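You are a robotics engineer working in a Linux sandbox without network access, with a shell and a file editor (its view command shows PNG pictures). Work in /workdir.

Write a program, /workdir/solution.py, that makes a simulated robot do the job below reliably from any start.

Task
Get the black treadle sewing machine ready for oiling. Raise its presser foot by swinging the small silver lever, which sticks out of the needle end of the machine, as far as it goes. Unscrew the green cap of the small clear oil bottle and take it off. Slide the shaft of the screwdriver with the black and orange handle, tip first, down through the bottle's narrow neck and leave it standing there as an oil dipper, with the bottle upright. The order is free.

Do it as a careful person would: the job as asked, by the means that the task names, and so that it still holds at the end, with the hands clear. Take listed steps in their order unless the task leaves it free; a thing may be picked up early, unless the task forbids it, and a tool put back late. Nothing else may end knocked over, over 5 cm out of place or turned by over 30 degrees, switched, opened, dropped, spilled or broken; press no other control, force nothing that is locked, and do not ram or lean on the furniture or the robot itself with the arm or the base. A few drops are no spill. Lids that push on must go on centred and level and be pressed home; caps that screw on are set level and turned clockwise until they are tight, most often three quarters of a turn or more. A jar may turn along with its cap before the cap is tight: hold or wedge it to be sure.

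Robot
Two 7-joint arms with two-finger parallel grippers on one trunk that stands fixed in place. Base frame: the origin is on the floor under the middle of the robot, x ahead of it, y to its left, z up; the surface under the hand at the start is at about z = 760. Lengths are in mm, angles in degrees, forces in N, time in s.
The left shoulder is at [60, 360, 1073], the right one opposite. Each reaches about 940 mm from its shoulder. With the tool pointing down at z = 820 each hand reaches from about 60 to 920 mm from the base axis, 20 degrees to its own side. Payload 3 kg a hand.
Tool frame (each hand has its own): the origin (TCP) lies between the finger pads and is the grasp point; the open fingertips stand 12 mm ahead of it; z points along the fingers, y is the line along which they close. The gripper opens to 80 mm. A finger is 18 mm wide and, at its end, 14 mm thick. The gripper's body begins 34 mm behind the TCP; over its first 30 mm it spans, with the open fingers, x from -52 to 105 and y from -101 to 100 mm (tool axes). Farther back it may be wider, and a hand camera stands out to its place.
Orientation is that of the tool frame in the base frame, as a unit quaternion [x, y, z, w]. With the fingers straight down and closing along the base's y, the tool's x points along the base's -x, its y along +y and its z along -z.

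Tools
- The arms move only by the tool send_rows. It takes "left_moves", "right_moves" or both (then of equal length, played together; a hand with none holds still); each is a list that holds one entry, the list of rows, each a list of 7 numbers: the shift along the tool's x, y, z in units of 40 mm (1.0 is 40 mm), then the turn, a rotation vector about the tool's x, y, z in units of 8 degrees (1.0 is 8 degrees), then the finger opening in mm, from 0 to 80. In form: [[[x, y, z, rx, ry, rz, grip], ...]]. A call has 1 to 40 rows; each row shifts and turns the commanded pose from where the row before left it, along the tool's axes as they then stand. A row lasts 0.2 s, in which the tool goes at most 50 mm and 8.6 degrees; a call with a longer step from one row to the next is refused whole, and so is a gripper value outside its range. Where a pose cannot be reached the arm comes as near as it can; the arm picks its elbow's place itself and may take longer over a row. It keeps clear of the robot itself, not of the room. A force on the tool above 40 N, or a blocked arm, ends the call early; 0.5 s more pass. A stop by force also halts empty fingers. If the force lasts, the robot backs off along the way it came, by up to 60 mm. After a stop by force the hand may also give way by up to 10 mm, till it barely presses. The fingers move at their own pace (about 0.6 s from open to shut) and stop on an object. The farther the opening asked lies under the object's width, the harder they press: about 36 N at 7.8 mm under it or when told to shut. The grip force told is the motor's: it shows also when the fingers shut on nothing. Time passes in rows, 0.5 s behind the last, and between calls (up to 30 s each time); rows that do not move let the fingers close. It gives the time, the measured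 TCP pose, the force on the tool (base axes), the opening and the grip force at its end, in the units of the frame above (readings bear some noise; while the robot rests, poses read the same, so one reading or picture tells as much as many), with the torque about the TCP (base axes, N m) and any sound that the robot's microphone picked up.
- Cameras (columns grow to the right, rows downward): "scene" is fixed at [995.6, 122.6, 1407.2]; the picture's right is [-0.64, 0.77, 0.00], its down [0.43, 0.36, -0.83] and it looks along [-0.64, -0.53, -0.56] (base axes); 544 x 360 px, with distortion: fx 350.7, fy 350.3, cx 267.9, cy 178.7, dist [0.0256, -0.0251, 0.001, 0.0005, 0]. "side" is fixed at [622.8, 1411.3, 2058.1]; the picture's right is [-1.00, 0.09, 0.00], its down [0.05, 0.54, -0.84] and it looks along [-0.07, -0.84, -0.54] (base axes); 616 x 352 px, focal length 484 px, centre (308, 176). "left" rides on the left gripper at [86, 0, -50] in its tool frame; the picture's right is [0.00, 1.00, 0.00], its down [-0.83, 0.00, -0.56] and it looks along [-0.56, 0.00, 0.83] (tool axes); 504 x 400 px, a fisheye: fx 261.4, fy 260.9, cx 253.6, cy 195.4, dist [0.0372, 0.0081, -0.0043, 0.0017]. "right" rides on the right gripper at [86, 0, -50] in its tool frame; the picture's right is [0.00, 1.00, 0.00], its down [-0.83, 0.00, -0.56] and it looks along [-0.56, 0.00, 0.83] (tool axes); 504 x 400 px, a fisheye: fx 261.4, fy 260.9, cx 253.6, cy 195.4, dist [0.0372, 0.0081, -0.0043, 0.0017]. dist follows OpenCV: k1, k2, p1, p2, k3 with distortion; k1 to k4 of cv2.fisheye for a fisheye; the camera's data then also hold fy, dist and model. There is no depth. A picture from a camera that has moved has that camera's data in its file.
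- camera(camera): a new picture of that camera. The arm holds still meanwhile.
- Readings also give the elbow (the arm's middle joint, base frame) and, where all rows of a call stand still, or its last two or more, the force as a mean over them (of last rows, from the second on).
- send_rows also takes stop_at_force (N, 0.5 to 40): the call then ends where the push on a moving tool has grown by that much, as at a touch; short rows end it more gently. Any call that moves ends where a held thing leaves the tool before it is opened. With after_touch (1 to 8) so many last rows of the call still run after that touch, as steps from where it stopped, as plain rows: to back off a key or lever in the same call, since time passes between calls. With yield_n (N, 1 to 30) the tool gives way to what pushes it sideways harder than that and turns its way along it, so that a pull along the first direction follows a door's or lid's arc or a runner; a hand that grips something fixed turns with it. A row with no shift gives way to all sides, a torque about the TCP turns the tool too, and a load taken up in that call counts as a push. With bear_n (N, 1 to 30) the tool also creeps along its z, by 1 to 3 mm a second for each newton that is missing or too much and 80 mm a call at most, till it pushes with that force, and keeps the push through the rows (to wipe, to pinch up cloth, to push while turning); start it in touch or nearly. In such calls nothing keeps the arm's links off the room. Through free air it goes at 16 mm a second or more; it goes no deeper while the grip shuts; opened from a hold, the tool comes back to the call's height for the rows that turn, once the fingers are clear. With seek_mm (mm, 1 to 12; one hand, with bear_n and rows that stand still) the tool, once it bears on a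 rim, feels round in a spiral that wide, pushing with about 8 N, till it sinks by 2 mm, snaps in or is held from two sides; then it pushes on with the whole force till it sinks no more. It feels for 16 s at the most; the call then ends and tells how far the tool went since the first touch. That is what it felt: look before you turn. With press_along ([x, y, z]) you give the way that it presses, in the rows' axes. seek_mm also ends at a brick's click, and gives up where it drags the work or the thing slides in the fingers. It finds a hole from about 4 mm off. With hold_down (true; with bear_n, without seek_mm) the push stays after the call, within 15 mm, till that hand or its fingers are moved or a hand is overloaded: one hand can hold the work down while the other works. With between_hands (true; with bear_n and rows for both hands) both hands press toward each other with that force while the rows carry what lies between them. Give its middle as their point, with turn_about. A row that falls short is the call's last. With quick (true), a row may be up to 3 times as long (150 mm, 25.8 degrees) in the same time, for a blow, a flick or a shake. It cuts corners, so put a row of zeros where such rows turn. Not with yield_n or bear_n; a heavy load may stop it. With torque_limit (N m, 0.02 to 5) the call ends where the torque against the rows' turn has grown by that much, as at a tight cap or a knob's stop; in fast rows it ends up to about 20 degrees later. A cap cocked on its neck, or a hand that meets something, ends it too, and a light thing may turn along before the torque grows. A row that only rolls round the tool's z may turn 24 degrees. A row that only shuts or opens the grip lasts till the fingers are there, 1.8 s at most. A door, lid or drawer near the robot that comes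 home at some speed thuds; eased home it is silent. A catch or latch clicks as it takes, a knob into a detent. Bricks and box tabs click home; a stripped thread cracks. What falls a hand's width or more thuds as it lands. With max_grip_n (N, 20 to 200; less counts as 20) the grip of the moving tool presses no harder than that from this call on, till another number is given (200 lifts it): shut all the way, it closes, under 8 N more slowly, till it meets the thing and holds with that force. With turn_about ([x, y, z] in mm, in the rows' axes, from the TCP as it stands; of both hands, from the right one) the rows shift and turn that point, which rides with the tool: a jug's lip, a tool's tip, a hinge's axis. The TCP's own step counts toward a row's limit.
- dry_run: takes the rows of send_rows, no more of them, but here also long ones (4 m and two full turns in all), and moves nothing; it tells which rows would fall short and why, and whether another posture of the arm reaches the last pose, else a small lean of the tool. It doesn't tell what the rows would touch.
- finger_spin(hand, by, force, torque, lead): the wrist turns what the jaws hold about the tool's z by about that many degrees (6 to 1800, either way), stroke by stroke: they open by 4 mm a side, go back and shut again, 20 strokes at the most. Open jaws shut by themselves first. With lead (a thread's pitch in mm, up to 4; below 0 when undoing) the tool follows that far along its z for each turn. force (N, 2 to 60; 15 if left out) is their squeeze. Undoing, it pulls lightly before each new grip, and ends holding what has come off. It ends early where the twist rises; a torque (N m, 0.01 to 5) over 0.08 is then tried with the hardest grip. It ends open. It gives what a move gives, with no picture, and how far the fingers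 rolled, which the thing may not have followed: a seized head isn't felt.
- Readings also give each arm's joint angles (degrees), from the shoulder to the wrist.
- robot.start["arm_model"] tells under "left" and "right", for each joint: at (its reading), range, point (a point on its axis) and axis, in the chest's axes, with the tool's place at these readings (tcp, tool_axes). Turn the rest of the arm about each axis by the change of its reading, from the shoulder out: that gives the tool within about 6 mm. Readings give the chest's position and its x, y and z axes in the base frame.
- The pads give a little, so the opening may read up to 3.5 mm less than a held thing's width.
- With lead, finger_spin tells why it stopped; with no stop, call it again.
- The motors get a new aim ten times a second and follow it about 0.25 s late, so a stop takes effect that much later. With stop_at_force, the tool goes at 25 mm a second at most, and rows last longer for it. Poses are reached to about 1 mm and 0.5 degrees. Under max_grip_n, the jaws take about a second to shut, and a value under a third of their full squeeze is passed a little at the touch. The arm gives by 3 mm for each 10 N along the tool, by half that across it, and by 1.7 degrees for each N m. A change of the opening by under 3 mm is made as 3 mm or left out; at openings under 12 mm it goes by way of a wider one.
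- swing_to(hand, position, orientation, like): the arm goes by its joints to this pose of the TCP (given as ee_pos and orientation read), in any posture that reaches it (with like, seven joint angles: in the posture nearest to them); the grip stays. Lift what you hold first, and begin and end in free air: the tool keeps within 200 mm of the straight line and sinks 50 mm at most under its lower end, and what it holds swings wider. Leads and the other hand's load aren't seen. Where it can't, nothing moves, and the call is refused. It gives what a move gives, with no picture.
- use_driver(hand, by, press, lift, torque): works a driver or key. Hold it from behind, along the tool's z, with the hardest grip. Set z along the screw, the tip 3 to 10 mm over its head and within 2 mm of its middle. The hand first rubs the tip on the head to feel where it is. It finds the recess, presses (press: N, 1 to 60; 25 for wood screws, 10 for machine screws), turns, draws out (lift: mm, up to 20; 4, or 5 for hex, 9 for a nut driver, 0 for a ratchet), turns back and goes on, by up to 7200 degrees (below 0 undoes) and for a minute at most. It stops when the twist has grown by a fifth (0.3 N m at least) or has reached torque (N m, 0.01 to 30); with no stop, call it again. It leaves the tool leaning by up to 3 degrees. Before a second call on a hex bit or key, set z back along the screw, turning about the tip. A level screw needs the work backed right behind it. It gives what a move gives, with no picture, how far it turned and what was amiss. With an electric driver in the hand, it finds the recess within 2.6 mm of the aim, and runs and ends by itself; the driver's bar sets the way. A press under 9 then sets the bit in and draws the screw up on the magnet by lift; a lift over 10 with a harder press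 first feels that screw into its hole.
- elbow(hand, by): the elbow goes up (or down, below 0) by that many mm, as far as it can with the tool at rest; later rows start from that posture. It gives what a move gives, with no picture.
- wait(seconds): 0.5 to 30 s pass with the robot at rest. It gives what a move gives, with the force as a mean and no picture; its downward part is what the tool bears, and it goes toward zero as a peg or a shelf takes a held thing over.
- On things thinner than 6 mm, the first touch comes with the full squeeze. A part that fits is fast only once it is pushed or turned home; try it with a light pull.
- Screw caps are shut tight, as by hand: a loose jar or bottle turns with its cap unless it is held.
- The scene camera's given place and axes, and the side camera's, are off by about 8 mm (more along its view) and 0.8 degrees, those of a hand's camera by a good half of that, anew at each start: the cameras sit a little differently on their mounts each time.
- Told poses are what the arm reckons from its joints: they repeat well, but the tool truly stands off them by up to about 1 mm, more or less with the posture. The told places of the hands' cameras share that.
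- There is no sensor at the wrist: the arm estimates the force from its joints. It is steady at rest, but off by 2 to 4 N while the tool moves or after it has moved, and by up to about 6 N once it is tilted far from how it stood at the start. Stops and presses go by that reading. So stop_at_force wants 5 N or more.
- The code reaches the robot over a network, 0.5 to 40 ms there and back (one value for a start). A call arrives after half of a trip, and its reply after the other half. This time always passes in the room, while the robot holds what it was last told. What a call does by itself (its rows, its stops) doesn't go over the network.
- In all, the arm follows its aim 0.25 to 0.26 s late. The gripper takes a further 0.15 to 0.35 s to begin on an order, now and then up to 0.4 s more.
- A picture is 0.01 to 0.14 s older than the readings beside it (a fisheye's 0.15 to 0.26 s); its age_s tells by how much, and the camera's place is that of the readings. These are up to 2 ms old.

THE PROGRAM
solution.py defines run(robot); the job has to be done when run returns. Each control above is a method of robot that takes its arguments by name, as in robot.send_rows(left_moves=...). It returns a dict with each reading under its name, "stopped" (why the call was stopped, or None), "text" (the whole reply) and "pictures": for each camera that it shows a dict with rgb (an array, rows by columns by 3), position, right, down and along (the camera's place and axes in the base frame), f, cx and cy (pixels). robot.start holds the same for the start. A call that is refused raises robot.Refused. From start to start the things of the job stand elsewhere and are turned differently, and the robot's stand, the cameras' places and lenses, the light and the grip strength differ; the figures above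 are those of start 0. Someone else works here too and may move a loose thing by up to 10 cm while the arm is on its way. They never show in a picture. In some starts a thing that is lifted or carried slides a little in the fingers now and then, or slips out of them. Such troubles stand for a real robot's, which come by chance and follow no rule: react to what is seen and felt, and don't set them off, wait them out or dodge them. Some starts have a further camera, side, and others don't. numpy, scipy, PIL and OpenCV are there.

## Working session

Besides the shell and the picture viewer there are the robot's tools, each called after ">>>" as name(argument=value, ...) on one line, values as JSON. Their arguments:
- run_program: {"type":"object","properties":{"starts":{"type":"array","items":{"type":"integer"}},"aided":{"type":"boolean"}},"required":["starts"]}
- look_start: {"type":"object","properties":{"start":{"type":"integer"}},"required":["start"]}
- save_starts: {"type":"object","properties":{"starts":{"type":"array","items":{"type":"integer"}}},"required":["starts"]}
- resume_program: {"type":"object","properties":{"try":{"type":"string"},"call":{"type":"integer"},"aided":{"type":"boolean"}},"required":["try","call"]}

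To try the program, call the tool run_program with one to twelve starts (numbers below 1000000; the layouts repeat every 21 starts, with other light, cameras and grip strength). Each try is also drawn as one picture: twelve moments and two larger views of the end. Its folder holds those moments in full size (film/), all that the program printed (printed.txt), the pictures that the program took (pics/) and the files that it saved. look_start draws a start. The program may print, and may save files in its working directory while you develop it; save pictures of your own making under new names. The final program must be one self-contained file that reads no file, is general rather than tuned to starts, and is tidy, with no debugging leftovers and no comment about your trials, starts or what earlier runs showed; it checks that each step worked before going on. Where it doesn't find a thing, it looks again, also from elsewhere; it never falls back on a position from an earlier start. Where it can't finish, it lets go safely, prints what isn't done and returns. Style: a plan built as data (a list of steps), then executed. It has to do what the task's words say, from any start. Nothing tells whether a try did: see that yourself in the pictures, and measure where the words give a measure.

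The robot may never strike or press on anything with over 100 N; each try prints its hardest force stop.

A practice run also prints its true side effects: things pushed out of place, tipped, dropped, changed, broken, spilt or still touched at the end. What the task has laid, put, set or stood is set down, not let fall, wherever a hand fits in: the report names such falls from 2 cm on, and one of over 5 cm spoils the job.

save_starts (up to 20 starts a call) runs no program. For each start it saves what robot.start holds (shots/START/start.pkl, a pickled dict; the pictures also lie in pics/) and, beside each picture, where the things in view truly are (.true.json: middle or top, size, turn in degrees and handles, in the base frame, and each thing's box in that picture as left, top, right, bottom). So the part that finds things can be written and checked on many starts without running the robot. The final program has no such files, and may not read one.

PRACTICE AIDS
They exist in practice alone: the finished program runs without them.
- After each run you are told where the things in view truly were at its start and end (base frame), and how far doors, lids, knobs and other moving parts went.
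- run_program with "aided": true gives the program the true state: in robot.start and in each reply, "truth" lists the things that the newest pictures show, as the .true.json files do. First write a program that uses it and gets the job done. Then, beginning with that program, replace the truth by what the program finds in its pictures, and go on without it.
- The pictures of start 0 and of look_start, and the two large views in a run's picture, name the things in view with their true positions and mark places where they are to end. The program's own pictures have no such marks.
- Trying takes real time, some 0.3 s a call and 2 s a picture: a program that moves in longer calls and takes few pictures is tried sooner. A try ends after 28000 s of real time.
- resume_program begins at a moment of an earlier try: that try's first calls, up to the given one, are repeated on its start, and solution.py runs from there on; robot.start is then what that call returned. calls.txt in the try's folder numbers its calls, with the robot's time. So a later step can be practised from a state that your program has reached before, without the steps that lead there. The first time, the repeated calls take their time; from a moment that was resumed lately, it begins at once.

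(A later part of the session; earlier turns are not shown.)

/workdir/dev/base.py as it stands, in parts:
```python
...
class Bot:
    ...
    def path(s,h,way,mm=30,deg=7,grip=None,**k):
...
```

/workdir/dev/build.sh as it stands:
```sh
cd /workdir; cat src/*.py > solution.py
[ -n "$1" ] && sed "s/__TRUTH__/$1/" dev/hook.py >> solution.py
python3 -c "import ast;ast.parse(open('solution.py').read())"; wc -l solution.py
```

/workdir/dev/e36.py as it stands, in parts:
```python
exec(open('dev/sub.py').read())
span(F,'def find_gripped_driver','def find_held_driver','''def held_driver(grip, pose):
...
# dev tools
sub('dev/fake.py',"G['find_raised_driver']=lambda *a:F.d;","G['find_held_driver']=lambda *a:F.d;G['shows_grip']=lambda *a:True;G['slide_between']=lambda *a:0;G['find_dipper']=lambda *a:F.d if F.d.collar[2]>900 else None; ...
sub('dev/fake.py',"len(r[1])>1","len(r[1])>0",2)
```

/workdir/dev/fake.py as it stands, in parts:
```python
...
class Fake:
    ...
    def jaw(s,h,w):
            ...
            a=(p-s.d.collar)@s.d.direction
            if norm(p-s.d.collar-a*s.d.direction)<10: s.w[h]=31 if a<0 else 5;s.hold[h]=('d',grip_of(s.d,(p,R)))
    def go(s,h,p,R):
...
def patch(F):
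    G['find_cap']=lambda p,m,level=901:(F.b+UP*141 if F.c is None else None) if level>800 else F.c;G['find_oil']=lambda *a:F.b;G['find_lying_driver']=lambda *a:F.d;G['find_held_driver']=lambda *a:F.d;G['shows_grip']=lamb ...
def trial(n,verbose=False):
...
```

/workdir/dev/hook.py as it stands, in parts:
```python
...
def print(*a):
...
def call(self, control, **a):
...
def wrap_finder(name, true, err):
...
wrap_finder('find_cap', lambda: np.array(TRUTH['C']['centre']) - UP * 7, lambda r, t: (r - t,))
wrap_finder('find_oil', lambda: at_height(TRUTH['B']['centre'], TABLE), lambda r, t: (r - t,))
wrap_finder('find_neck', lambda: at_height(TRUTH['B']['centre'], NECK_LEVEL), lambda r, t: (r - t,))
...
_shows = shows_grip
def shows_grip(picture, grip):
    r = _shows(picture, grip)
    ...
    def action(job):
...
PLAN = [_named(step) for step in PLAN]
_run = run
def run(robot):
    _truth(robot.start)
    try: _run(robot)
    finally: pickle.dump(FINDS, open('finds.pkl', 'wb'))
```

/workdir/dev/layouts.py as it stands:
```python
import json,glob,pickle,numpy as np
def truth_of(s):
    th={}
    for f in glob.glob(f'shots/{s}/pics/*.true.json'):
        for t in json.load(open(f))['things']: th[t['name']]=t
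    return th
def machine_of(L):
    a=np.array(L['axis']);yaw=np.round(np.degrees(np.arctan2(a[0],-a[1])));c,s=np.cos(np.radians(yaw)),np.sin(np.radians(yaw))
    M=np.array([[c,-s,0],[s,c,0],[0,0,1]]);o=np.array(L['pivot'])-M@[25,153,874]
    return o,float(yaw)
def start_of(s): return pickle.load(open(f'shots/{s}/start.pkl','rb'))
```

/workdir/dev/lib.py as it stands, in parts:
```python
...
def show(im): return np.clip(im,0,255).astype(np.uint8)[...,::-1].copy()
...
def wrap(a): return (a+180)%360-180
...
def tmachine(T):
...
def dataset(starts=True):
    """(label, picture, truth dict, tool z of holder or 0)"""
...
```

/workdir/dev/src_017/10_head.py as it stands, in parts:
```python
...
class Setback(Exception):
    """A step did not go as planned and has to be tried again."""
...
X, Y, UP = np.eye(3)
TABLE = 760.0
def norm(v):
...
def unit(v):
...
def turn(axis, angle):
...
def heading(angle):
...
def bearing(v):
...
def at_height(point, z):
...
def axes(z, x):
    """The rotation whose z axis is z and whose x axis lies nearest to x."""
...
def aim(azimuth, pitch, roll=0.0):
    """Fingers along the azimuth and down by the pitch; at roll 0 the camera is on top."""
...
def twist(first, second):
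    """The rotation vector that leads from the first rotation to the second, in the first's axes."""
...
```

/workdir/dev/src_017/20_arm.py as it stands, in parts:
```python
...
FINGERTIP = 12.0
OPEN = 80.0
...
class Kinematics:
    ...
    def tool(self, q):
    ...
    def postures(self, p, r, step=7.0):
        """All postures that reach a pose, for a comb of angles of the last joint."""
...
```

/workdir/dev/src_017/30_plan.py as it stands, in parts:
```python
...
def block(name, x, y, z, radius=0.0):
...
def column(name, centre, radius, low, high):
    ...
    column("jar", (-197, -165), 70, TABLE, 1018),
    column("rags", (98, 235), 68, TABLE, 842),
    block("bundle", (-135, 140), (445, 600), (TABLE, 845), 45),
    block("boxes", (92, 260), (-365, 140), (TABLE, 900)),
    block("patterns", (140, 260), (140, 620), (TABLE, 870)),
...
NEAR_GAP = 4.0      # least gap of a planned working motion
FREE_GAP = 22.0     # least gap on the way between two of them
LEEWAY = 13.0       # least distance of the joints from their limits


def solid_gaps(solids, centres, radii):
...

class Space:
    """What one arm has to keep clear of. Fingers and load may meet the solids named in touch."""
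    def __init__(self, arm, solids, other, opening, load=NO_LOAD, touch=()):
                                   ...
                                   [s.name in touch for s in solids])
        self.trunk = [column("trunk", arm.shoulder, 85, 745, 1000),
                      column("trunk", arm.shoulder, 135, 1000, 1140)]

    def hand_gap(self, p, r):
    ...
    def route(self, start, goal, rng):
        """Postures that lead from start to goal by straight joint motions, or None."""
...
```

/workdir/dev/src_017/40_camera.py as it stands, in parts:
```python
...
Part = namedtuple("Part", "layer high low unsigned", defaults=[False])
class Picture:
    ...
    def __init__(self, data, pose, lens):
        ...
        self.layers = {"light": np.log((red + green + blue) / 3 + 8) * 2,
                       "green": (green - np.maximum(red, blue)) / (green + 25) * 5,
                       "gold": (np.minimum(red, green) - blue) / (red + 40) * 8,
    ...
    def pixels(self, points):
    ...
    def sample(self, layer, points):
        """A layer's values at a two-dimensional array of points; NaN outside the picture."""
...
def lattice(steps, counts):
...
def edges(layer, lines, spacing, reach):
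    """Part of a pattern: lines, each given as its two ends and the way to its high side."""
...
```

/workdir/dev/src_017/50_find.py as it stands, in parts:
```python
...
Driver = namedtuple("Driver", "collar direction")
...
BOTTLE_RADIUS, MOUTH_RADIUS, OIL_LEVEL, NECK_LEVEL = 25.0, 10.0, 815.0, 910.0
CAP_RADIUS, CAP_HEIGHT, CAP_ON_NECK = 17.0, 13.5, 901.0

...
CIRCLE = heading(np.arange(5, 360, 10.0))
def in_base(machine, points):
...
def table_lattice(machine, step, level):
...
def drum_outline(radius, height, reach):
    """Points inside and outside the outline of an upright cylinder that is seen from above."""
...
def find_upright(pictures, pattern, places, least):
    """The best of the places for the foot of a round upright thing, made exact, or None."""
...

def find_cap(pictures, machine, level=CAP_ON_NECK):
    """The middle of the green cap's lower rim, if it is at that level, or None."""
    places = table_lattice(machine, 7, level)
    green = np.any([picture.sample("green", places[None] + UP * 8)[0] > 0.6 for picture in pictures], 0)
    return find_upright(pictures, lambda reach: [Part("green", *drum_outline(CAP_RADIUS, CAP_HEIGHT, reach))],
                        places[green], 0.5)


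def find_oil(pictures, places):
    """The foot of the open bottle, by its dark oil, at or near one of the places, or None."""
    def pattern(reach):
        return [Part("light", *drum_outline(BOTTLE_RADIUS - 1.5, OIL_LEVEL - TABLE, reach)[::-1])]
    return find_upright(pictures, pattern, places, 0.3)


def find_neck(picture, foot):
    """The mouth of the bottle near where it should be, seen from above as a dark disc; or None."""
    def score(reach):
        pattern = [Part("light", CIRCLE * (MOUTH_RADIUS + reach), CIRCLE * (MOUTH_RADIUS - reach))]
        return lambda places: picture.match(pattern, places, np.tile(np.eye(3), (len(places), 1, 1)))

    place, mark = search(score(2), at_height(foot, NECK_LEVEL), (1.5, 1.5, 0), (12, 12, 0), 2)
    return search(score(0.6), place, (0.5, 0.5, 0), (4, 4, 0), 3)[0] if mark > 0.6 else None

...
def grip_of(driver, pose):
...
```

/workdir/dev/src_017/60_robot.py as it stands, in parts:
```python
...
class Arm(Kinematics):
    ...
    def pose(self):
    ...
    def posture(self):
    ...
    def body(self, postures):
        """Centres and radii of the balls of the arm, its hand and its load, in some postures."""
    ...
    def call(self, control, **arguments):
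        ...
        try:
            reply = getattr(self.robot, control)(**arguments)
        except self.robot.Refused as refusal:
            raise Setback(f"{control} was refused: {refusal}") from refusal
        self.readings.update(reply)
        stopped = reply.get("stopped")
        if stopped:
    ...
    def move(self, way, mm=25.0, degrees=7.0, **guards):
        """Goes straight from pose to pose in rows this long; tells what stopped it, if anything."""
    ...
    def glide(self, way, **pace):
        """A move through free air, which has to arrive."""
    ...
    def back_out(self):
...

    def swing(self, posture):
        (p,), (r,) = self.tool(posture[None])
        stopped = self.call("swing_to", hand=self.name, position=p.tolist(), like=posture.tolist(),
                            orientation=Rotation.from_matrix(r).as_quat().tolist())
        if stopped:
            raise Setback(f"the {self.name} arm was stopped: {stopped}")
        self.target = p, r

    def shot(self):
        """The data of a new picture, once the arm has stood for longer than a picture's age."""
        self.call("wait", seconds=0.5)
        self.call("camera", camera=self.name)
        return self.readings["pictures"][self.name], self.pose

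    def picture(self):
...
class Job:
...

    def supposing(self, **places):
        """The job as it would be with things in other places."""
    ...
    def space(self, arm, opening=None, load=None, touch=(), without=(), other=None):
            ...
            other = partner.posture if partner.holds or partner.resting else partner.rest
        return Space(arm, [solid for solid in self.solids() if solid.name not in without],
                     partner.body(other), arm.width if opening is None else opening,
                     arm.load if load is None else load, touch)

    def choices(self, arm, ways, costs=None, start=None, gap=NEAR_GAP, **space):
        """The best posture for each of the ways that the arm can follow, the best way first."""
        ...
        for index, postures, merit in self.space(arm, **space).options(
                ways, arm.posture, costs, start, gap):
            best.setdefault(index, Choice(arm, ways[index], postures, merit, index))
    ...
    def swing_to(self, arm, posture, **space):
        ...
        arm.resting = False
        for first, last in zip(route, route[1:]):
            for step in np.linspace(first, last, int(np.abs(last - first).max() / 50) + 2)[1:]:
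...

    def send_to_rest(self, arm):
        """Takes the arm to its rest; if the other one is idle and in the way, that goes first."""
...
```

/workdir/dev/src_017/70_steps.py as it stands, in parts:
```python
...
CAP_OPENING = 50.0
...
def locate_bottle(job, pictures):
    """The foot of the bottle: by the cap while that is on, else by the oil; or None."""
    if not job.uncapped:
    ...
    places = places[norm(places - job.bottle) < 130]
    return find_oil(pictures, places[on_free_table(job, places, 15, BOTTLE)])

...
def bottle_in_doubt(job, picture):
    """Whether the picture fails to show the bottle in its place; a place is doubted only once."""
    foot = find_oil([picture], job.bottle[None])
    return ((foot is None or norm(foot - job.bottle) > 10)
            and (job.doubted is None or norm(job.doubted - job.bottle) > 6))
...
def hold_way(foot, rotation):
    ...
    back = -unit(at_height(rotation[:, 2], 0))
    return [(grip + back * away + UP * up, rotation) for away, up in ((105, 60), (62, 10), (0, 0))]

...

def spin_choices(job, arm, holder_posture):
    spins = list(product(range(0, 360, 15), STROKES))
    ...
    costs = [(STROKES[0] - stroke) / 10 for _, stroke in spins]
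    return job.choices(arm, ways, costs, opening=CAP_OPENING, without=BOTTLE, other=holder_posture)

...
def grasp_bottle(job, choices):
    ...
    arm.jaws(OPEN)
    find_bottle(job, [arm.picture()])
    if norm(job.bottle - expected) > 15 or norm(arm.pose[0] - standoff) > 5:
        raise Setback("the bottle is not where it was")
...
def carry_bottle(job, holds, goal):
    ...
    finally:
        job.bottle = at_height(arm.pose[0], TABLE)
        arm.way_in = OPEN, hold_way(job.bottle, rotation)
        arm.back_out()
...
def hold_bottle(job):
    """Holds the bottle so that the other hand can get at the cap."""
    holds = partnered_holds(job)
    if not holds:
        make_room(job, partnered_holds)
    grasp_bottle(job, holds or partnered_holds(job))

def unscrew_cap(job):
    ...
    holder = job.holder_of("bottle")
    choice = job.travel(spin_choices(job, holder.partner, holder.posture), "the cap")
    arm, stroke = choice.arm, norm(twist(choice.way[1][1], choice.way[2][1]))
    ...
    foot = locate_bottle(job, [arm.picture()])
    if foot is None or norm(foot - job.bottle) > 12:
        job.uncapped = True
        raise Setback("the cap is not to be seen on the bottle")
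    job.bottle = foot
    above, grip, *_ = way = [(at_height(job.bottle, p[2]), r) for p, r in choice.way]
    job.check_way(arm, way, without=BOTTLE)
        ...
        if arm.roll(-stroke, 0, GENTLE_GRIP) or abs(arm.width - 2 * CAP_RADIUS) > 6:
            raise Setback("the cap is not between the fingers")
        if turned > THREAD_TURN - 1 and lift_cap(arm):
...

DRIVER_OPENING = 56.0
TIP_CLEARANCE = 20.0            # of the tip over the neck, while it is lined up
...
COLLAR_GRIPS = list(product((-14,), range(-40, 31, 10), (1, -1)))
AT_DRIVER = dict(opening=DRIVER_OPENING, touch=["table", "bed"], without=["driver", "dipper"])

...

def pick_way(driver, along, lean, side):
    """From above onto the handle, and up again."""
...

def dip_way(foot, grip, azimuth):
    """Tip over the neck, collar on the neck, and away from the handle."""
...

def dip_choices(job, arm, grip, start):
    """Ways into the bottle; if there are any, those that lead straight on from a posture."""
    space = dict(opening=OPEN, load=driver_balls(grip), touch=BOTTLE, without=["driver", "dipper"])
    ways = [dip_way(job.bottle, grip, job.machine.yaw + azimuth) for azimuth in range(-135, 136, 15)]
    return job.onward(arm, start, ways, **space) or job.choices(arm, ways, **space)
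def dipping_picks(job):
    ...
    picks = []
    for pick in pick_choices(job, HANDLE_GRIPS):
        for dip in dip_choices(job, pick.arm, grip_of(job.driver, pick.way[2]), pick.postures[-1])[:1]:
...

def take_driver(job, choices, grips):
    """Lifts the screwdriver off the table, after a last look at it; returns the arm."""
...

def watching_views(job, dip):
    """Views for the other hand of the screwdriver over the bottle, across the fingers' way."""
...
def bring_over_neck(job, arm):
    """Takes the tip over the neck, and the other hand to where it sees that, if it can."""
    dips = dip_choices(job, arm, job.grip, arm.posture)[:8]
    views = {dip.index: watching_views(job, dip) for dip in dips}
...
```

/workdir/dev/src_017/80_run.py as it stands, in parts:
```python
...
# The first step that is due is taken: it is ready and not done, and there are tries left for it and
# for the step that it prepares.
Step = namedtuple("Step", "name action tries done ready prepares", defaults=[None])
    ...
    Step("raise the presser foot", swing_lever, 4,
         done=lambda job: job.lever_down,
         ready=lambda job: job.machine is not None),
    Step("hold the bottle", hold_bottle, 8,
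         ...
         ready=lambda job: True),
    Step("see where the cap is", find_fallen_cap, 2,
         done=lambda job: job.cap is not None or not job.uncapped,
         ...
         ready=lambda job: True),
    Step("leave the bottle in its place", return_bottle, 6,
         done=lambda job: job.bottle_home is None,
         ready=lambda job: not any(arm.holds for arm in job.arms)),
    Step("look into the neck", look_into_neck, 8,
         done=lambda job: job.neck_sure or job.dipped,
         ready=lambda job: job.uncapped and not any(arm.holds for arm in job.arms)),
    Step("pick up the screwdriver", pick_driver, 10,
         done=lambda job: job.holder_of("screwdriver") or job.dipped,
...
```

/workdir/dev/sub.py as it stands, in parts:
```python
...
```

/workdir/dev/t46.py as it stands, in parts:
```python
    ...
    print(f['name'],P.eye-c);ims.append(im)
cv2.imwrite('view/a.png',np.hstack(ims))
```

```bash
cd /workdir && python3 - <<'E'
exec(open('dev/sub.py').read())
# --- cameras and finders
sub(C,'''"green": (green - np.maximum(red, blue)) / (green + 25) * 5,''','''"green": np.clip((green - np.maximum(red, blue)) / np.sqrt(green + 25) * 0.9, -0.2, 1.8),''')
span(F,'def find_cap(','def find_neck(','''def find_cap(pictures, machine, level=CAP_ON_NECK):
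    """The middle of the green cap's lower rim, if it is at that level, or None."""
    def pattern(reach):
        return [Part("green", *drum_outline(CAP_RADIUS, CAP_HEIGHT, reach))]

    places = table_lattice(machine, 7, level)
    green = [picture.sample("green", places[None] + UP * 8)[0] > 0.4 for picture in pictures]
    return find_upright(pictures, pattern, places[np.any(green, 0)], 0.6)


def find_open_bottle(pictures, places):
    """The foot of the clear bottle, by its dull oil and its outline, near one of the places."""
    def pattern(reach):
        oil = drum_outline(BOTTLE_RADIUS - 1.5, OIL_LEVEL - TABLE, reach)[::-1]
        walls = [((0, side * r0, z0), (0, side * r1, z1), Y)
                 for side in (1, -1) for (r0, z0), (r1, z1) in BOTTLE_WALLS]
        return [Part("light", *oil), Part("gold", *oil),
                edges("light", walls, 6, reach)._replace(unsigned=True)]

    return find_upright(pictures, pattern, places, 0.25)


''')
sub(F,'''CAP_RADIUS, CAP_HEIGHT''','''BOTTLE_WALLS = [((25, 8), (25, 96)), ((24, 101), (13.5, 131))]    # radius and height of their ends
CAP_RADIUS, CAP_HEIGHT''')
# --- the other shoulder
sub(L,'''class Space:''','''def trunk(arm):
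    """The column that bears an arm, and its shoulder."""
    return [column("trunk", arm.shoulder, 85, 745, 1000),
            column("trunk", arm.shoulder, 135, 1000, 1140)]


class Space:''')
sub(L,'''        self.trunk = [column("trunk", arm.shoulder, 85, 745, 1000),
                      column("trunk", arm.shoulder, 135, 1000, 1140)]
''','''        self.trunk = trunk(arm)
''')
sub(L,'''LEEWAY = 13.0       # least distance of the joints from their limits
''','''LEEWAY = 13.0       # least distance of the joints from their limits
EASED = dict(gap=0.0, leeway=8.0)   # for a motion that the step before has reckoned with
''')
sub(R,'''        return Space(arm, [solid for solid in self.solids() if solid.name not in without],
                     partner.body(other), arm.width if opening is None else opening,
''','''        solids = [solid for solid in self.solids() if solid.name not in without] + trunk(partner)
        return Space(arm, solids, partner.body(other), arm.width if opening is None else opening,
''')
sub(R,'''start=None, gap=NEAR_GAP, **space):''','''start=None, gap=NEAR_GAP, leeway=LEEWAY, **space):''')
sub(R,'''ways, arm.posture, costs, start, gap):''','''ways, arm.posture, costs, start, gap, leeway):''')
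# --- refusals
sub(R,'''        try:
            reply = getattr(self.robot, control)(**arguments)
        except self.robot.Refused as refusal:
            raise Setback(f"{control} was refused: {refusal}") from refusal
''','''        reply = getattr(self.robot, control)(**arguments)
''')
span(R,'    def swing(self','    def shot(','''    def swing(self, posture):
        """Goes by the joints to a posture; tells whether the robot agreed to."""
        (p,), (r,) = self.tool(posture[None])
        try:
            stopped = self.call("swing_to", hand=self.name, like=posture.tolist(), position=p.tolist(),
                                orientation=Rotation.from_matrix(r).as_quat().tolist())
        except self.robot.Refused:
            return False
        if stopped:
            raise Setback(f"the {self.name} arm was stopped: {stopped}")
        self.target = p, r
        return True

''')
span(R,'''        for first, last in zip(route, route[1:]):''','    def send_to_rest','''        return all(arm.swing(step) for first, last in zip(route, route[1:])
                   for step in np.linspace(first, last, int(np.abs(last - first).max() / 50) + 2)[1:])

''')
sub(R,'''    def supposing(''','''    def hands_free(self):
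        return self.machine is not None and not any(arm.holds for arm in self.arms)

    def supposing(''')
# --- bottle
sub(S,'''by the cap while that is on, else by the oil; or None."""''','''by the cap while that is on, else by its body; or None."""''')
sub(S,'return find_oil(pictures, places[','return find_open_bottle(pictures, places[')
sub(S,'''    foot = find_oil([picture], job.bottle[None])
    return ((foot is None or norm(foot - job.bottle) > 10)''','''    foot = (find_open_bottle([picture], job.bottle[None]) if job.uncapped
            else locate_bottle(job, [picture]))
    return ((foot is None or norm(foot - job.bottle) > 10)''')
sub(S,'((105, 60), (62, 10), (0, 0))','((105, 60), (70, 25), (0, 0))')
sub(S,'''    find_bottle(job, [arm.picture()])
    if norm(job.bottle - expected)''','''    if job.uncapped:
        check_bottle(job, arm.picture())
    else:
        find_bottle(job, [arm.picture()])
    if norm(job.bottle - expected)''')
sub(S,'''        job.bottle = at_height(arm.pose[0], TABLE)
''','''        job.bottle, job.neck_sure = at_height(arm.pose[0], TABLE), False
''')
sub(S,'def spin_choices(job, arm, holder_posture):','def spin_choices(job, arm, holder_posture, **limits):')
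sub(S,'''    return job.choices(arm, ways, costs, opening=CAP_OPENING, without=BOTTLE, other=holder_posture)''','''    return job.choices(arm, ways, costs, opening=CAP_OPENING, without=BOTTLE, other=holder_posture,
                       **limits)''')
sub(S,'spin_choices(job, holder.partner, holder.posture)','spin_choices(job, holder.partner, holder.posture, **EASED)')
sub(S,'''    if foot is None or norm(foot - job.bottle) > 12:
        job.uncapped = True
        raise Setback("the cap is not to be seen on the bottle")
    job.bottle = foot
''','''    if foot is not None and norm(foot - job.bottle) < 12:
        job.bottle = foot
''')
sub(S,'''            raise Setback("the cap is not between the fingers")''','''            job.uncapped = arm.width < 2 * CAP_RADIUS - 6
            raise Setback("the cap is not between the fingers")''')
sub(S,'''    holds = partnered_holds(job)
    if not holds:
        make_room(job, partnered_holds)
    grasp''','''    if job.driver and not hold_choices(job):
        shift_driver(job, hold_choices)
    holds = partnered_holds(job)
    if not holds:
        make_room(job, partnered_holds)
    grasp''')
# --- screwdriver
span(S,'DRIVER_OPENING = 56.0','AT_DRIVER =','''DRIVER_OPENING = 48.0
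TIP_CLEARANCE = 20.0            # of the tip over the neck, while it is lined up
# Ways to pinch the handle: where along it, the fingers' lean toward the tip, the camera's side,
# the hand's tilt about the handle, and its turn about the upright away from square.
FIRM_PINCHES = list(product((-62, -50, -38), range(-30, 31, 10), (1, -1), (0,), (0,)))
ALL_PINCHES = list(product((-76, -56, -38, -14), range(-45, 46, 15), (1, -1), (-15, 0, 15),
                           (-24, -12, 0, 12, 24)))
''')
span(S,'def pick_way(','def dip_way(','''def pick_way(driver, along, lean, side, tilt, skew):
    """From above onto the handle, as deep as the table lets the fingers go, and up again."""
    azimuth = bearing(driver.direction) + skew
    r = turn(heading(azimuth), tilt) @ aim(azimuth, 90 - lean, 90 - 90 * side)
    sink = np.abs(r[2]) @ [FINGER_END[0], DRIVER_OPENING / 2 + 2 * FINGER_END[1], FINGERTIP]
    middle = driver.collar + driver.direction * along
    grip = middle - r[:, 2] * max(2, (middle[2] - sink - TABLE - 1) / r[2, 2])
    return [(grip - r[:, 2] * back + UP * up, r) for back, up in ((110, 0), (35, 0), (0, 0), (20, 20))]


def pick_choices(job, pinches=ALL_PINCHES):
    ways = [pick_way(job.driver, *pinch) for pinch in pinches]
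    costs = [(abs(along + 56) + abs(lean - 5)) / 3 + (abs(tilt) + abs(skew)) * 0.7
             for along, lean, _, tilt, skew in pinches]
    return [pick for arm in job.arms for pick in job.choices(arm, ways, costs, **AT_DRIVER)[:10]]


''')
sub(S,'def dip_choices(job, arm, grip, start):','def dip_choices(job, arm, grip, start, **limits):')
sub(S,'''touch=BOTTLE, without=["driver", "dipper"])
''','''touch=BOTTLE, without=["driver", "dipper"],
                 **limits)
''')
sub(S,'pick_choices(job, HANDLE_GRIPS)','pick_choices(job, FIRM_PINCHES)')
sub(S,'dip_choices(job, arm, job.grip, arm.posture)[:8]','dip_choices(job, arm, job.grip, arm.posture, **EASED)[:8]')
span(S,'def take_driver(','def watching_views(','''def take_driver(job, choices, pinches):
    """Lifts the screwdriver off the table, after a last look at it; returns arm and pinch."""
    choice = job.travel(choices, "the screwdriver")
    arm, pinch, expected = choice.arm, pinches[choice.index], job.driver
    arm.jaws(OPEN)
    find_driver(job, [arm.picture()])
    if (norm(job.driver.collar - expected.collar) > 20 or norm(arm.pose[0] - choice.way[0][0]) > 5
            or job.driver.direction @ expected.direction < 0.98):
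        raise Setback("the screwdriver is not where it was")
    way = pick_way(job.driver, *pinch)
    job.check_way(arm, way, **AT_DRIVER)
    arm.opening, arm.way_in = DRIVER_OPENING, (DRIVER_OPENING, way[:3])
    arm.glide(way[:2])
    arm.move(way[2:3], mm=5, stop_at_force=9)
    arm.jaws(0)
    if not 20 < arm.width < 36 + abs(pinch[-1]) / 3 or norm(arm.pose[0] - way[2][0]) > 8:
        raise Setback("the screwdriver did not come between the fingers")
    job.grip, job.grip_picture = centred(grip_of(job.driver, arm.pose)), arm.picture()
    if pinch in FIRM_PINCHES and not shows_grip(job.grip_picture, job.grip):
        raise Setback("the handle is not gripped where it should be")
    job.driver_home, job.driver = job.driver, None
    arm.holds, arm.load, arm.way_in = "screwdriver", driver_balls(job.grip), None
    arm.glide(way[3:], mm=10)
    return arm, pinch


def driver_places(job, driver):
    """Free places for the screwdriver on the table, those nearest to the given one first."""
    places = []
    for x, y, angle in sorted(lattice((35, 35, 30), (5, 5, 2)), key=lambda k: norm(k * [1, 1, 1.5])):
        place = Driver(driver.collar + [x, y, 0], turn(UP, angle) @ driver.direction)
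        under = (place.collar + np.outer((-85, -50, 0, 45, 90), place.direction)) * [1, 1, 0]
        if on_free_table(job, under + UP * TABLE, 24, ["driver"]).all():
            places.append(place)
    return places


def set_driver_down(job, arm, place, way):
    """Goes along a way that ends with three poses: over the place, on the table, and away."""
    *over, down, away = way
    arm.glide(over, mm=12)
    arm.move([(down[0] - UP * 3, down[1])], mm=1.5, stop_at_force=7)
    job.driver, arm.way_in = place, (DRIVER_OPENING, [away, down])
    arm.back_out()


def lay_way(place, rotation, grip):
    down = place.collar - rotation @ grip.collar
    return [(down + shift, rotation) for shift in (UP * 36, UP * 10, 0, -rotation[:, 2] * 70)]


def lay_driver(job):
    """Lays the screwdriver on the table again, near where it lay."""
    arm, places = job.holder_of("screwdriver"), driver_places(job, job.driver_home)[:60]
    ways = [lay_way(place, axes(place.direction, -UP) @ axes(job.grip.direction, UP).T, job.grip)
            for place in places]
    costs = np.arange(len(places))
    choice = job.travel(job.onward(arm, arm.posture, ways, costs, **AT_DRIVER)
                        or job.choices(arm, ways, costs, **AT_DRIVER), "a place for the screwdriver")
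    set_driver_down(job, arm, places[choice.index], choice.way[1:])


def shift_way(driver, place, pinch):
    """With the screwdriver just off the table to another place, down, and away."""
    grip = pick_way(place, *pinch)[2]
    return [pick_way(driver, *pinch)[3], *lay_way(place, grip[1], grip_of(place, grip))]


def carrying_picks(job, picks, place):
    """Those ways to take the screwdriver with which it can be carried to the place."""
    kept = []
    for pick in picks:
        grip = grip_of(job.driver, pick.way[2])
        carries = job.choices(pick.arm, [shift_way(job.driver, place, ALL_PINCHES[pick.index])],
                              start=pick.postures[-1], **AT_DRIVER,
                              load=np.vstack([driver_balls(grip), driver_balls(centred(grip))]))
        kept += [pick._replace(merit=pick.merit + carry.merit / 4) for carry in carries]
    return kept


def shift_driver(job, choices_of):
    """Lays the screwdriver at the nearest place where there are good choices for the work at hand."""
    picks = pick_choices(job)
    later = job.supposing(bottle=job.bottle if job.bottle_home is None else job.bottle_home)
    for place in driver_places(later, job.driver)[:200]:
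        carrying = carrying_picks(job, picks, place)
        if carrying and any(c.merit > 40 for c in choices_of(later.supposing(driver=place))):
            arm, pinch = take_driver(job, carrying, ALL_PINCHES)
            return set_driver_down(job, arm, place, shift_way(job.driver_home, place, pinch)[1:])
    raise Setback("there is no better place for the screwdriver")


def pick_driver(job):
    """Takes the screwdriver so that it can be brought into the bottle, or else makes room for it."""
    picks = dipping_picks(job)
    if picks:
        take_driver(job, picks, FIRM_PINCHES)
        return
    if not pick_choices(job):
        make_room(job, pick_choices)
    shift_driver(job, dipping_picks)


''')
sub(F,'''def shows_grip(''','''def centred(grip):
    """A grip once the fingers have closed, which brings the screwdriver into their middle."""
    return Driver(grip.collar * [1, 0, 1], unit(grip.direction * [1, 0, 1]))


def shows_grip(''')
# --- plan
s=open(P).read()
a=s.index('    Step("leave the bottle in its place"');b=s.index('    Step("look into the neck"');c=s.index('    Step("pick up the screwdriver"')
s=s[:a]+s[b:c]+s[a:b]+s[c:];open(P,'w').write(s)
sub(P,'''ready=lambda job: job.uncapped and not any(arm.holds for arm in job.arms)),''','''ready=lambda job: job.uncapped and job.hands_free()),''')
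sub(P,'''ready=lambda job: not any(arm.holds for arm in job.arms)),''','''ready=lambda job: job.hands_free() and (job.neck_sure or not job.uncapped)),''')
sub(P,'''         done=lambda job: job.lever_down,
         ready=lambda job: job.machine is not None),''','''         done=lambda job: job.lever_down,
         ready=lambda job: job.hands_free()),''')
sub(P,'find_fallen_cap, 2,','find_fallen_cap, 3,')
sub(P,'look_into_neck, 8,','look_into_neck, 12,')
sub(P,'''# for the step that it prepares.''','''# for the step that it prepares. One that has just failed twice lets the next one go first.''')
span(P,'def run(robot)',None,'''def run(robot):
    job = Job(robot)
    tries, failed = {step.name: step.tries for step in PLAN}, []
    while due := [step for step in PLAN if step.ready(job) and not step.done(job)
                  and tries[step.name] and tries[step.prepares or step.name]]:
        step = min(due, key=lambda step: failed[-2:] == [step, step])
        tries[step.name] -= 1
        try:
            step.action(job)
            failed.clear()
        except (Setback, robot.Refused) as setback:
            print(f"{step.name}: {setback}")
            failed.append(step)
    undone = [step.name for step in PLAN if not step.done(job)]
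    print("Not done: " + "; ".join(undone) if undone else "The machine is ready for oiling.")
''')
sub('dev/fake.py',"G['find_oil']=","G['find_open_bottle']=")
sub('dev/hook.py',"wrap_finder('find_oil'","wrap_finder('find_open_bottle'")
E
python3 - <<'E'
import sys;sys.path.insert(0,'/workdir/dev')
from lib import *
for lean in (-30,20):
  for side in (1,-1):
    flat=heading(37.);r=axes(flat*np.sin(np.radians(lean))-UP*np.cos(np.radians(lean)),flat*side)
    print(norm(twist(r,pick_way(Driver(np.array([0,0,771.]),flat),-50,lean,side,0,0)[0][1])))
E
cd /workdir; export OMP_NUM_THREADS=1 OPENBLAS_NUM_THREADS=1; grep FAIL /tmp/t41_a.txt | awk '{print $2":"$3":"$4}' > /tmp/failed; (python3 dev/t41.py $(sed -n '1~2p' /tmp/failed) > /tmp/o1 2>&1 &  python3 dev/t41.py $(sed -n '2~2p' /tmp/failed) > /tmp/o2 2>&1; wait); cat /tmp/o1 /tmp/o2 | cut -c1-250
```

```text
9.446678933768795e-11
1.7260159708530405e-10
9.81071882274763e-11
1.717950939689261e-10
OK   1 d 0 b[-143.  210.] d[-92. 395.] 152 lever:l46 bottl:r70 cap:l54 ace f:l78 screw:l62 screw:l87 bottl:l106 moved 0 t 11 
OK   17 d 0 b[-140.  129.] d[-65. 230.] 25 lever:l68 bottl:r75 cap:l62 ace f:l94 screw:l45 screw:l77 bottl:l105 moved 0 t 11 
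OK   1 d 1 b[-143.  210.] d[-91. 268.] 152 lever:l46 bottl:r70 cap:l54 ace f:l78 screw:l60 screw:l71 bottl:l91 moved 0 t 9 
OK   17 d 1 b[-140.  129.] d[-57. 237.] 25 lever:l68 bottl:r75 cap:l62 ace f:l94 screw:l56 screw:l46 bottl:l93 moved 0 t 11 
FAIL 13 b 1 b[-130.  250.] d[-61. 276.] 91 lever:r51 bottl:r82 cap:l55 ace f:l92 moved 0 t 17 ['pick up the screwdriver: there is no better place for the screwdriver']
OK   6 d 2 b[-153.  -11.] d[-59. 239.] -149 lever:r67 bottl:r57 bottl:l75 cap:r55 ace f:r87 bottl:r51 screw:r66 screw:r64 bottl:r97 moved 0 t 21 
OK   1 d 3 b[-143.  210.] d[-129.  389.] 152 lever:l46 bottl:r70 cap:l54 ace f:l78 screw:l60 screw:l86 bottl:l104 moved 0 t 9 
FAIL 13 d 4 b[-182.  225.] d[-23. 323.] 91 lever:r32 bottl:r87 cap:l57 ace f:l97 screw:r-10 screw:r3 screw:r-15 screw:r3 screw:r-15 screw:r3 screw:r-15 screw:r3 screw:r-15 screw:r3 moved 0 t 27 ['pick up the screwdriver: the screwdriver did not come 
OK   16 b 4 b[-181.  169.] d[-108.  250.] 134 lever:l62 bottl:l86 cap:r61 ace f:r80 screw:l42 screw:r56 bottl:r84 moved 0 t 17 
OK   13 b 5 b[-229.  268.] d[-61. 276.] 91 lever:r50 bottl:r94 cap:l61 ace f:l97 screw:r-16 screw:r1 screw:r68 bottl:r94 moved 0 t 23 ['pick up the screwdriver: the screwdriver did not come between the fingers']
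FAIL 13 d 0 b[-182.  225.] d[  1. 312.] 91 lever:r32 bottl:r87 cap:l57 ace f:l97 screw:l30 screw:l44 screw:l30 screw:l44 screw:l30 screw:l44 screw:l30 screw:l44 screw:l30 screw:l44 moved 0 t 23 ['pick up the screwdriver: the screwdriver did not come 
OK   19 b 0 b[-170.  344.] d[-235.  305.] -90 lever:r64 bottl:r66 cap:l49 ace f:l94 screw:r53 screw:r60 bottl:r110 moved 0 t 13 
FAIL 13 d 1 b[-182.  225.] d[ -9. 301.] 91 lever:r32 bottl:r87 cap:l57 ace f:l97 screw:l19 screw:l34 screw:l19 screw:l34 screw:l19 screw:l34 screw:l19 screw:l34 screw:l19 screw:l34 moved 0 t 24 ['pick up the screwdriver: the screwdriver did not come 
OK   19 d 1 b[-162.  292.] d[-211.  253.] -90 lever:r58 bottl:r42 cap:l48 ace f:l92 screw:r33 screw:r39 screw:r53 screw:r94 bottl:r120 moved 0 t 18 ['pick up the screwdriver: the screwdriver did not come between the fingers']
OK   1 d 2 b[-143.  210.] d[-171.  390.] 152 lever:l46 bottl:r70 cap:l54 ace f:l78 screw:l66 screw:l81 bottl:l98 moved 0 t 10 
OK   14 d 2 b[-239.    3.] d[-61. 400.] 2 lever:r64 bottl:l73 cap:r52 ace f:r84 screw:l66 screw:l66 bottl:l110 moved 0 t 27 
OK   17 d 3 b[-140.  129.] d[-43. 254.] 25 lever:l68 bottl:r75 cap:l62 ace f:l94 screw:l62 screw:l79 bottl:l102 moved 0 t 17 
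FAIL 13 b 4 b[-129.  236.] d[-61. 276.] 91 lever:r37 bottl:r79 cap:l52 ace f:l90 screw:l23 screw:l37 screw:l23 screw:l37 screw:l23 screw:l37 screw:l23 screw:l37 screw:l23 screw:l37 moved 0 t 39 ['pick up the screwdriver: the screwdriver did not come 
OK   1 d 5 b[-143.  210.] d[-140.  405.] 152 lever:l46 bottl:r70 cap:l54 ace f:l78 screw:l54 screw:l80 bottl:l111 moved 0 t 15 
```

```bash
cd /workdir && python3 - <<'E'
exec(open('dev/sub.py').read())
span(S,'ALL_PINCHES =','AT_DRIVER =','''SKEWS = range(-24, 25, 12)
ALL_PINCHES = [*product((-76, -56, -38, -14), range(-45, 46, 15), (1, -1), (0,), SKEWS),
               *product((-76, -56, -40), range(-30, 31, 15), (1, -1), (-14, 14), SKEWS)]
''')
span(S,'def shift_driver(','def watching_views(','''def shift_driver(job, choices_of):
    """Lays the screwdriver where there are good choices for the work at hand, if it can."""
    picks = pick_choices(job)
    later = job.supposing(bottle=job.bottle if job.bottle_home is None else job.bottle_home)
    for place in driver_places(later, job.driver)[:200]:
        carrying = carrying_picks(job, picks, place)
        if carrying and any(c.merit > 40 for c in choices_of(later.supposing(driver=place))):
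            arm, pinch = take_driver(job, carrying, ALL_PINCHES)
            set_driver_down(job, arm, place, shift_way(job.driver_home, place, pinch)[1:])
            return True
    return False


def pick_driver(job):
    """Takes the screwdriver so that it can be brought into the bottle, or else makes room for it."""
    picks = dipping_picks(job)
    if picks:
        take_driver(job, picks, FIRM_PINCHES)
    elif not shift_driver(job, dipping_picks):
        make_room(job, lambda job: pick_choices(job, FIRM_PINCHES))
        if not shift_driver(job, dipping_picks):
            raise Setback("there is no better place for the screwdriver")


''')
sub(P,'return_bottle, 6,','return_bottle, 12,')
sub('dev/fake.py','a*s.d.direction)<10','a*s.d.direction)<12')
E
export OMP_NUM_THREADS=1 OPENBLAS_NUM_THREADS=1; (python3 dev/t41.py $(sed -n '1~2p' /tmp/failed) > /tmp/o1 2>&1 &  python3 dev/t41.py $(sed -n '2~2p' /tmp/failed) > /tmp/o2 2>&1; wait); cat /tmp/o1 /tmp/o2 | cut -c1-250
```

```text
OK   1 d 0 b[-143.  210.] d[-92. 395.] 152 lever:l46 bottl:r70 cap:l54 ace f:l78 screw:l61 screw:l87 bottl:l106 moved 0 t 14 
OK   17 d 0 b[-140.  129.] d[-65. 230.] 25 lever:l68 bottl:r75 cap:l62 ace f:l94 screw:l41 screw:l78 bottl:l105 moved 0 t 15 
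OK   1 d 1 b[-143.  210.] d[-91. 268.] 152 lever:l46 bottl:r70 cap:l54 ace f:l78 screw:l62 screw:l71 bottl:l91 moved 0 t 13 
FAIL 17 d 1 b[-140.  129.] d[-57. 237.] 25 lever:l68 bottl:r75 cap:l62 ace f:l94 screw:l36 screw:l45 screw:l36 screw:l45 screw:l36 screw:l45 screw:l36 screw:l45 screw:l36 screw:l45 moved 0 t 20 ['pick up the screwdriver: the screwdriver did not come 
FAIL 13 b 1 b[-130.  250.] d[-61. 276.] 91 lever:r51 bottl:r82 cap:l55 ace f:l92 moved 0 t 268 ['pick up the screwdriver: there is no better place for the bottle']
OK   6 d 2 b[-153.  -11.] d[-59. 239.] -149 lever:r67 bottl:r57 bottl:l75 cap:r55 ace f:r87 bottl:r51 screw:r64 screw:r65 bottl:r97 moved 0 t 29 
OK   1 d 3 b[-143.  210.] d[-129.  389.] 152 lever:l46 bottl:r70 cap:l54 ace f:l78 screw:l60 screw:l86 bottl:l104 moved 0 t 12 
OK   13 d 4 b[-182.  225.] d[-23. 323.] 91 lever:r32 bottl:r87 cap:l57 ace f:l97 screw:l29 screw:r48 bottl:r103 moved 0 t 12 
OK   16 b 4 b[-181.  169.] d[-108.  250.] 134 lever:l62 bottl:l86 cap:r61 ace f:r80 screw:l42 screw:r56 bottl:r84 moved 0 t 16 
OK   13 b 5 b[-229.  268.] d[-61. 276.] 91 lever:r50 bottl:r94 cap:l61 ace f:l97 screw:l21 screw:l58 bottl:l106 moved 0 t 18 
OK   13 d 0 b[-182.  225.] d[  1. 312.] 91 lever:r32 bottl:r87 cap:l57 ace f:l97 screw:l-2 screw:r45 bottl:r105 moved 0 t 13 
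OK   19 b 0 b[-170.  344.] d[-235.  305.] -90 lever:r64 bottl:r66 cap:l49 ace f:l94 screw:r53 screw:r60 bottl:r110 moved 0 t 17 
FAIL 13 d 1 b[-182.  225.] d[ -9. 301.] 91 lever:r32 bottl:r87 cap:l57 ace f:l97 screw:l-1 screw:l11 screw:l-1 screw:l11 screw:l-1 screw:l11 screw:l-1 screw:l11 screw:l-1 screw:l11 moved 0 t 24 ['pick up the screwdriver: the screwdriver did not come 
OK   19 d 1 b[-162.  292.] d[-211.  253.] -90 lever:r58 bottl:r42 cap:l48 ace f:l92 screw:r51 screw:r94 bottl:r120 moved 0 t 20 
OK   1 d 2 b[-143.  210.] d[-171.  390.] 152 lever:l46 bottl:r70 cap:l54 ace f:l78 screw:l66 screw:l81 bottl:l98 moved 0 t 14 
OK   14 d 2 b[-239.    3.] d[-61. 400.] 2 lever:r64 bottl:l73 cap:r52 ace f:r84 screw:l65 screw:l66 bottl:l110 moved 0 t 28 
OK   17 d 3 b[-140.  129.] d[-43. 254.] 25 lever:l68 bottl:r75 cap:l62 ace f:l94 screw:l60 screw:l79 bottl:l102 moved 0 t 17 
FAIL 13 b 4 b[-129.  236.] d[-61. 276.] 91 lever:r37 bottl:r79 cap:l52 ace f:l90 moved 0 t 269 ['pick up the screwdriver: there is no better place for the bottle']
OK   1 d 5 b[-143.  210.] d[-140.  405.] 152 lever:l46 bottl:r70 cap:l54 ace f:l78 screw:l54 screw:l80 bottl:l111 moved 0 t 14 
```

```bash
cd /workdir; cat > dev/t49.py <<'E'
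from lib import *
D=dataset(False)
def ring(m,c,r,z): return in_base(m,np.array([c[0],c[1],z])+CIRCLE*r)
rows=[]
for name,c in (('rags',(98,235)),('bundle',(0,522))):
    ims=[];seen=[]
    C=[]
    for lab,P,T in D:
        if 'L' not in T: continue
        m=tmachine(T);o=in_base(m,(*c,800));v=o-P.eye;px=P.pixels(o)
        if 60<px[0]<440 and 40<px[1]<280 and norm(v)<560: C.append((np.degrees(np.arcsin(-unit(v)[2])),wrap(bearing(v)-m.yaw),lab,P,m))
    C.sort(key=lambda x:x[0])
    for dip,az,lab,P,m in C[:25]+C[::-1][:8]:
        if any(abs(az-a)<14 and abs(dip-d)<15 for d,a in seen) or len(ims)>=5: continue
        seen.append((dip,az));o=in_base(m,(*c,760));across=unit(np.cross(UP,P.eye-o));S=1.5 if name=='rags' else 0.9
        up=UP if dip<40 else unit(np.cross(P.eye-o,across))*np.sign(np.cross(P.eye-o,across)[2])
        g=np.stack(np.meshgrid((np.arange(300)-150)/S,(200-np.arange(300))/S),-1);pts=o+g[...,:1]*across+g[...,1:]*up
        im=show(cv2.remap(P.rgb,P.pixels(pts).astype(np.float32),None,cv2.INTER_CUBIC)*1.5)
        for z in range(0,101,20): cv2.line(im,(0,int(200-z*S)),(300,int(200-z*S)),(0,160,0))
        for x in range(-160,161,20): cv2.line(im,(int(150+x*S),195),(int(150+x*S),205 if x else 230),(0,255,255))
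        cv2.putText(im,f'dip{dip:.0f} az{az:.0f}',(5,290),0,.5,(255,255,255));ims.append(im)
    rows.append(np.hstack(ims+[np.zeros((300,300,3),np.uint8)]*(5-len(ims))))
cv2.imwrite('view/a.png',np.vstack(rows))
T=truth_of(9);print([(k,v.get('size')) for k,v in T.items()])
E
python3 dev/t49.py
```

```text
[('treadle machine foot lever', None), ('hair oil bottle', [52.0, 50.0, 150.0]), ('cross screwdriver', [204.0, 34.0, 31.0]), ('hair oil cap', [34.0, 34.0, 13.0]), ('tied bundle', [147.0, 272.0, 77.0]), ('red sash', None)]
```

View /workdir/view/a.png

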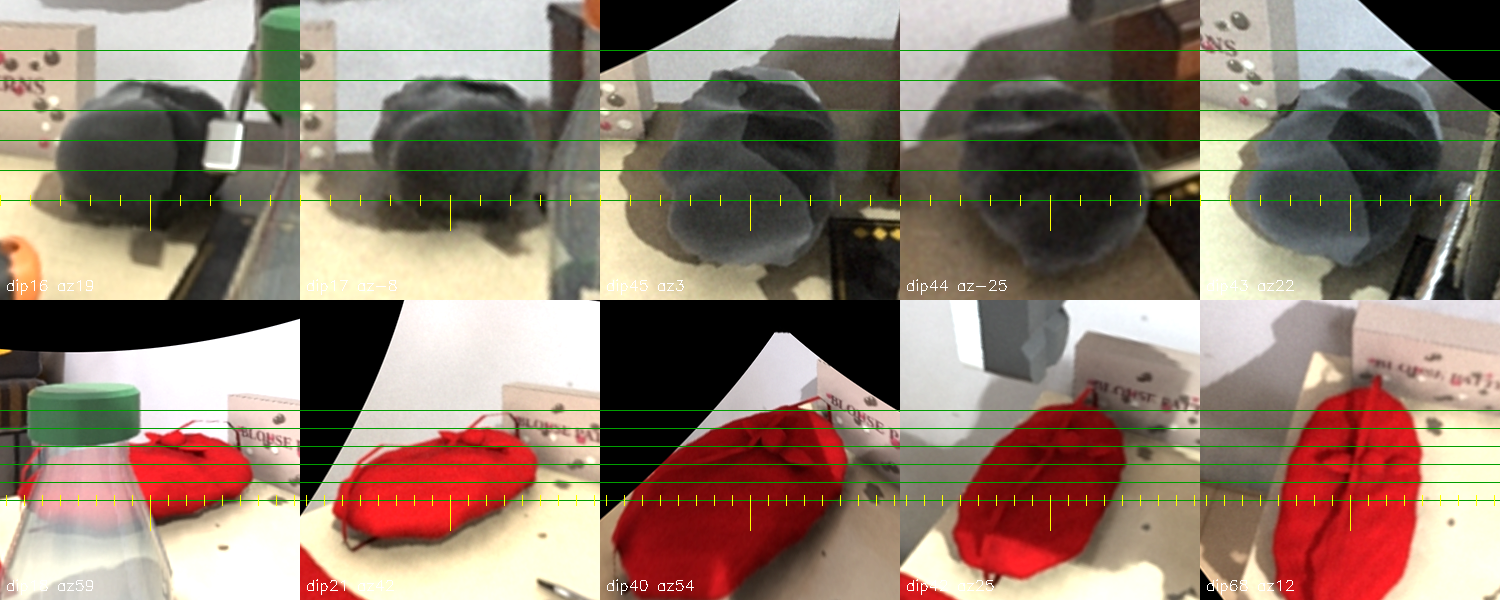

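```bash
cd /workdir && python3 - <<'E'
exec(open('dev/sub.py').read())
sub(L,'''    column("rags", (98, 235), 68, TABLE, 842),
    block("bundle", (-135, 140), (445, 600), (TABLE, 845), 45),
''','''    column("rags", (98, 238), 63, TABLE, 815),
    column("rags", (98, 238), 52, 815, 836),
    block("bundle", (-138, 140), (446, 600), (TABLE, 808), 55),
    block("bundle", (-135, 135), (476, 570), (808, 840), 45),
''')
sub(S,'''        make_room(job, lambda job: pick_choices(job, FIRM_PINCHES))
''','''        make_room(job, pick_choices)
''')
E
cat > dev/t50.py <<'E'
from t41 import *
j0=Fake.jaw
def jaw(s,h,w):
    p,R=s.cmd[h]
    if w==0 and not s.hold[h] and p[2]<800:
        a=(p-s.d.collar)@s.d.direction;print('along',a,'perp',p-s.d.collar-a*s.d.direction,file=sys.stderr)
    j0(s,h,w)
Fake.jaw=jaw
one(17,'d',1);one(13,'d',1)
E
export OMP_NUM_THREADS=1 OPENBLAS_NUM_THREADS=1; (python3 dev/t41.py 13:b:1 13:b:4 > /tmp/o1 2>&1 & python3 dev/t50.py 2>&1 | uniq | cut -c1-200; wait); cut -c1-200 /tmp/o1
```

```text
along -56.48364698457334 perp [-0.3  1.8  6.9]
along -50.70991877614492 perp [0.2 0.1 2.8]
OK   17 d 1 b[-140.  129.] d[-57. 237.] 25 lever:l69 bottl:r75 cap:l62 ace f:l94 screw:l56 screw:l47 bottl:l93 moved 0 t 15 
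along -35.019279069598994 perp [-4.   0.7 11.2]
along -61.782442890456394 perp [0.1 0.1 2.1]
OK   13 d 1 b[-182.  225.] d[ -9. 301.] 91 lever:r32 bottl:r87 cap:l57 ace f:l97 screw:l8 screw:l58 bottl:l79 moved 0 t 16 
FAIL 13 b 1 b[-130.  250.] d[-61. 276.] 91 lever:r51 bottl:r82 cap:l55 ace f:l92 bottl:r54 bottl:r55 bottl:r56 bottl:r56 bottl:r56 bottl:r56 bottl:r56 bottl:r56 bottl:r56 bottl:r56 bottl:r56 bottl:r56
OK   13 b 4 b[-129.  236.] d[-61. 276.] 91 lever:r37 bottl:r79 cap:l52 ace f:l90 screw:l20 screw:r66 bottl:r103 moved 0 t 14 
```

```bash
cd /workdir && cat > dev/t51.py <<'E'
from t44 import *
j=case((13,(-130,250),(-61,276),91));R=turn(UP,j.machine.yaw);loc=lambda p:((p-j.machine.origin)@R)[:2]
Pl=driver_places(j,j.driver);print(len(Pl))
picks=pick_choices(j);print([(p.arm.name[0],ALL_PINCHES[p.index],int(p.merit)) for p in picks])
for k,pl in enumerate(Pl[:200]):
    d=dipping_picks(j.supposing(driver=pl))
    if d: print(k,loc(pl.collar),round(bearing(pl.direction)-j.machine.yaw),int(max(c.merit for c in d)),len(carrying_picks(j,picks,pl)))
E
OMP_NUM_THREADS=1 python3 dev/t51.py | head -40
```

```text
88
[]
11 [-61. 346.] 31 56 0
15 [-96. 346.] 31 62 0
17 [-26. 346.] 31 59 0
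22 [  9. 346.] 31 37 0
23 [-166.  206.] 121 64 0
25 [-131.  381.] 121 72 0
27 [-201.  276.] 91 77 0
28 [-166.  311.] 31 90 0
31 [-201.  241.] 91 88 0
33 [-201.  276.] 61 93 0
34 [-166.  381.] 91 70 0
35 [-201.  241.] 61 94 0
37 [-201.  311.] 61 82 0
38 [-166.  346.] 31 83 0
39 [-166.  346.] 151 64 0
41 [-166.  171.] 121 54 0
42 [-166.  381.] 121 75 0
43 [-201.  206.] 91 93 0
44 [-201.  346.] 91 79 0
45 [-201.  206.] 121 83 0
47 [-131.  416.] 121 78 0
49 [-166.  171.] 31 95 0
51 [-236.  276.] 91 79 0
52 [-201.  171.] 91 93 0
53 [-201.  381.] 91 85 0
54 [-166.  416.] 91 86 0
55 [-236.  241.] 91 92 0
58 [-201.  171.] 121 90 0
59 [-201.  381.] 61 82 0
60 [-201.  381.] 121 64 0
61 [-166.  136.] 121 74 0
62 [-166.  416.] 121 87 0
63 [-236.  206.] 91 93 0
64 [-236.  346.] 91 82 0
67 [-201.  136.] 91 93 0
68 [-201.  416.] 91 90 0
69 [-201.  136.] 121 91 0
70 [-201.  416.] 121 90 0
```

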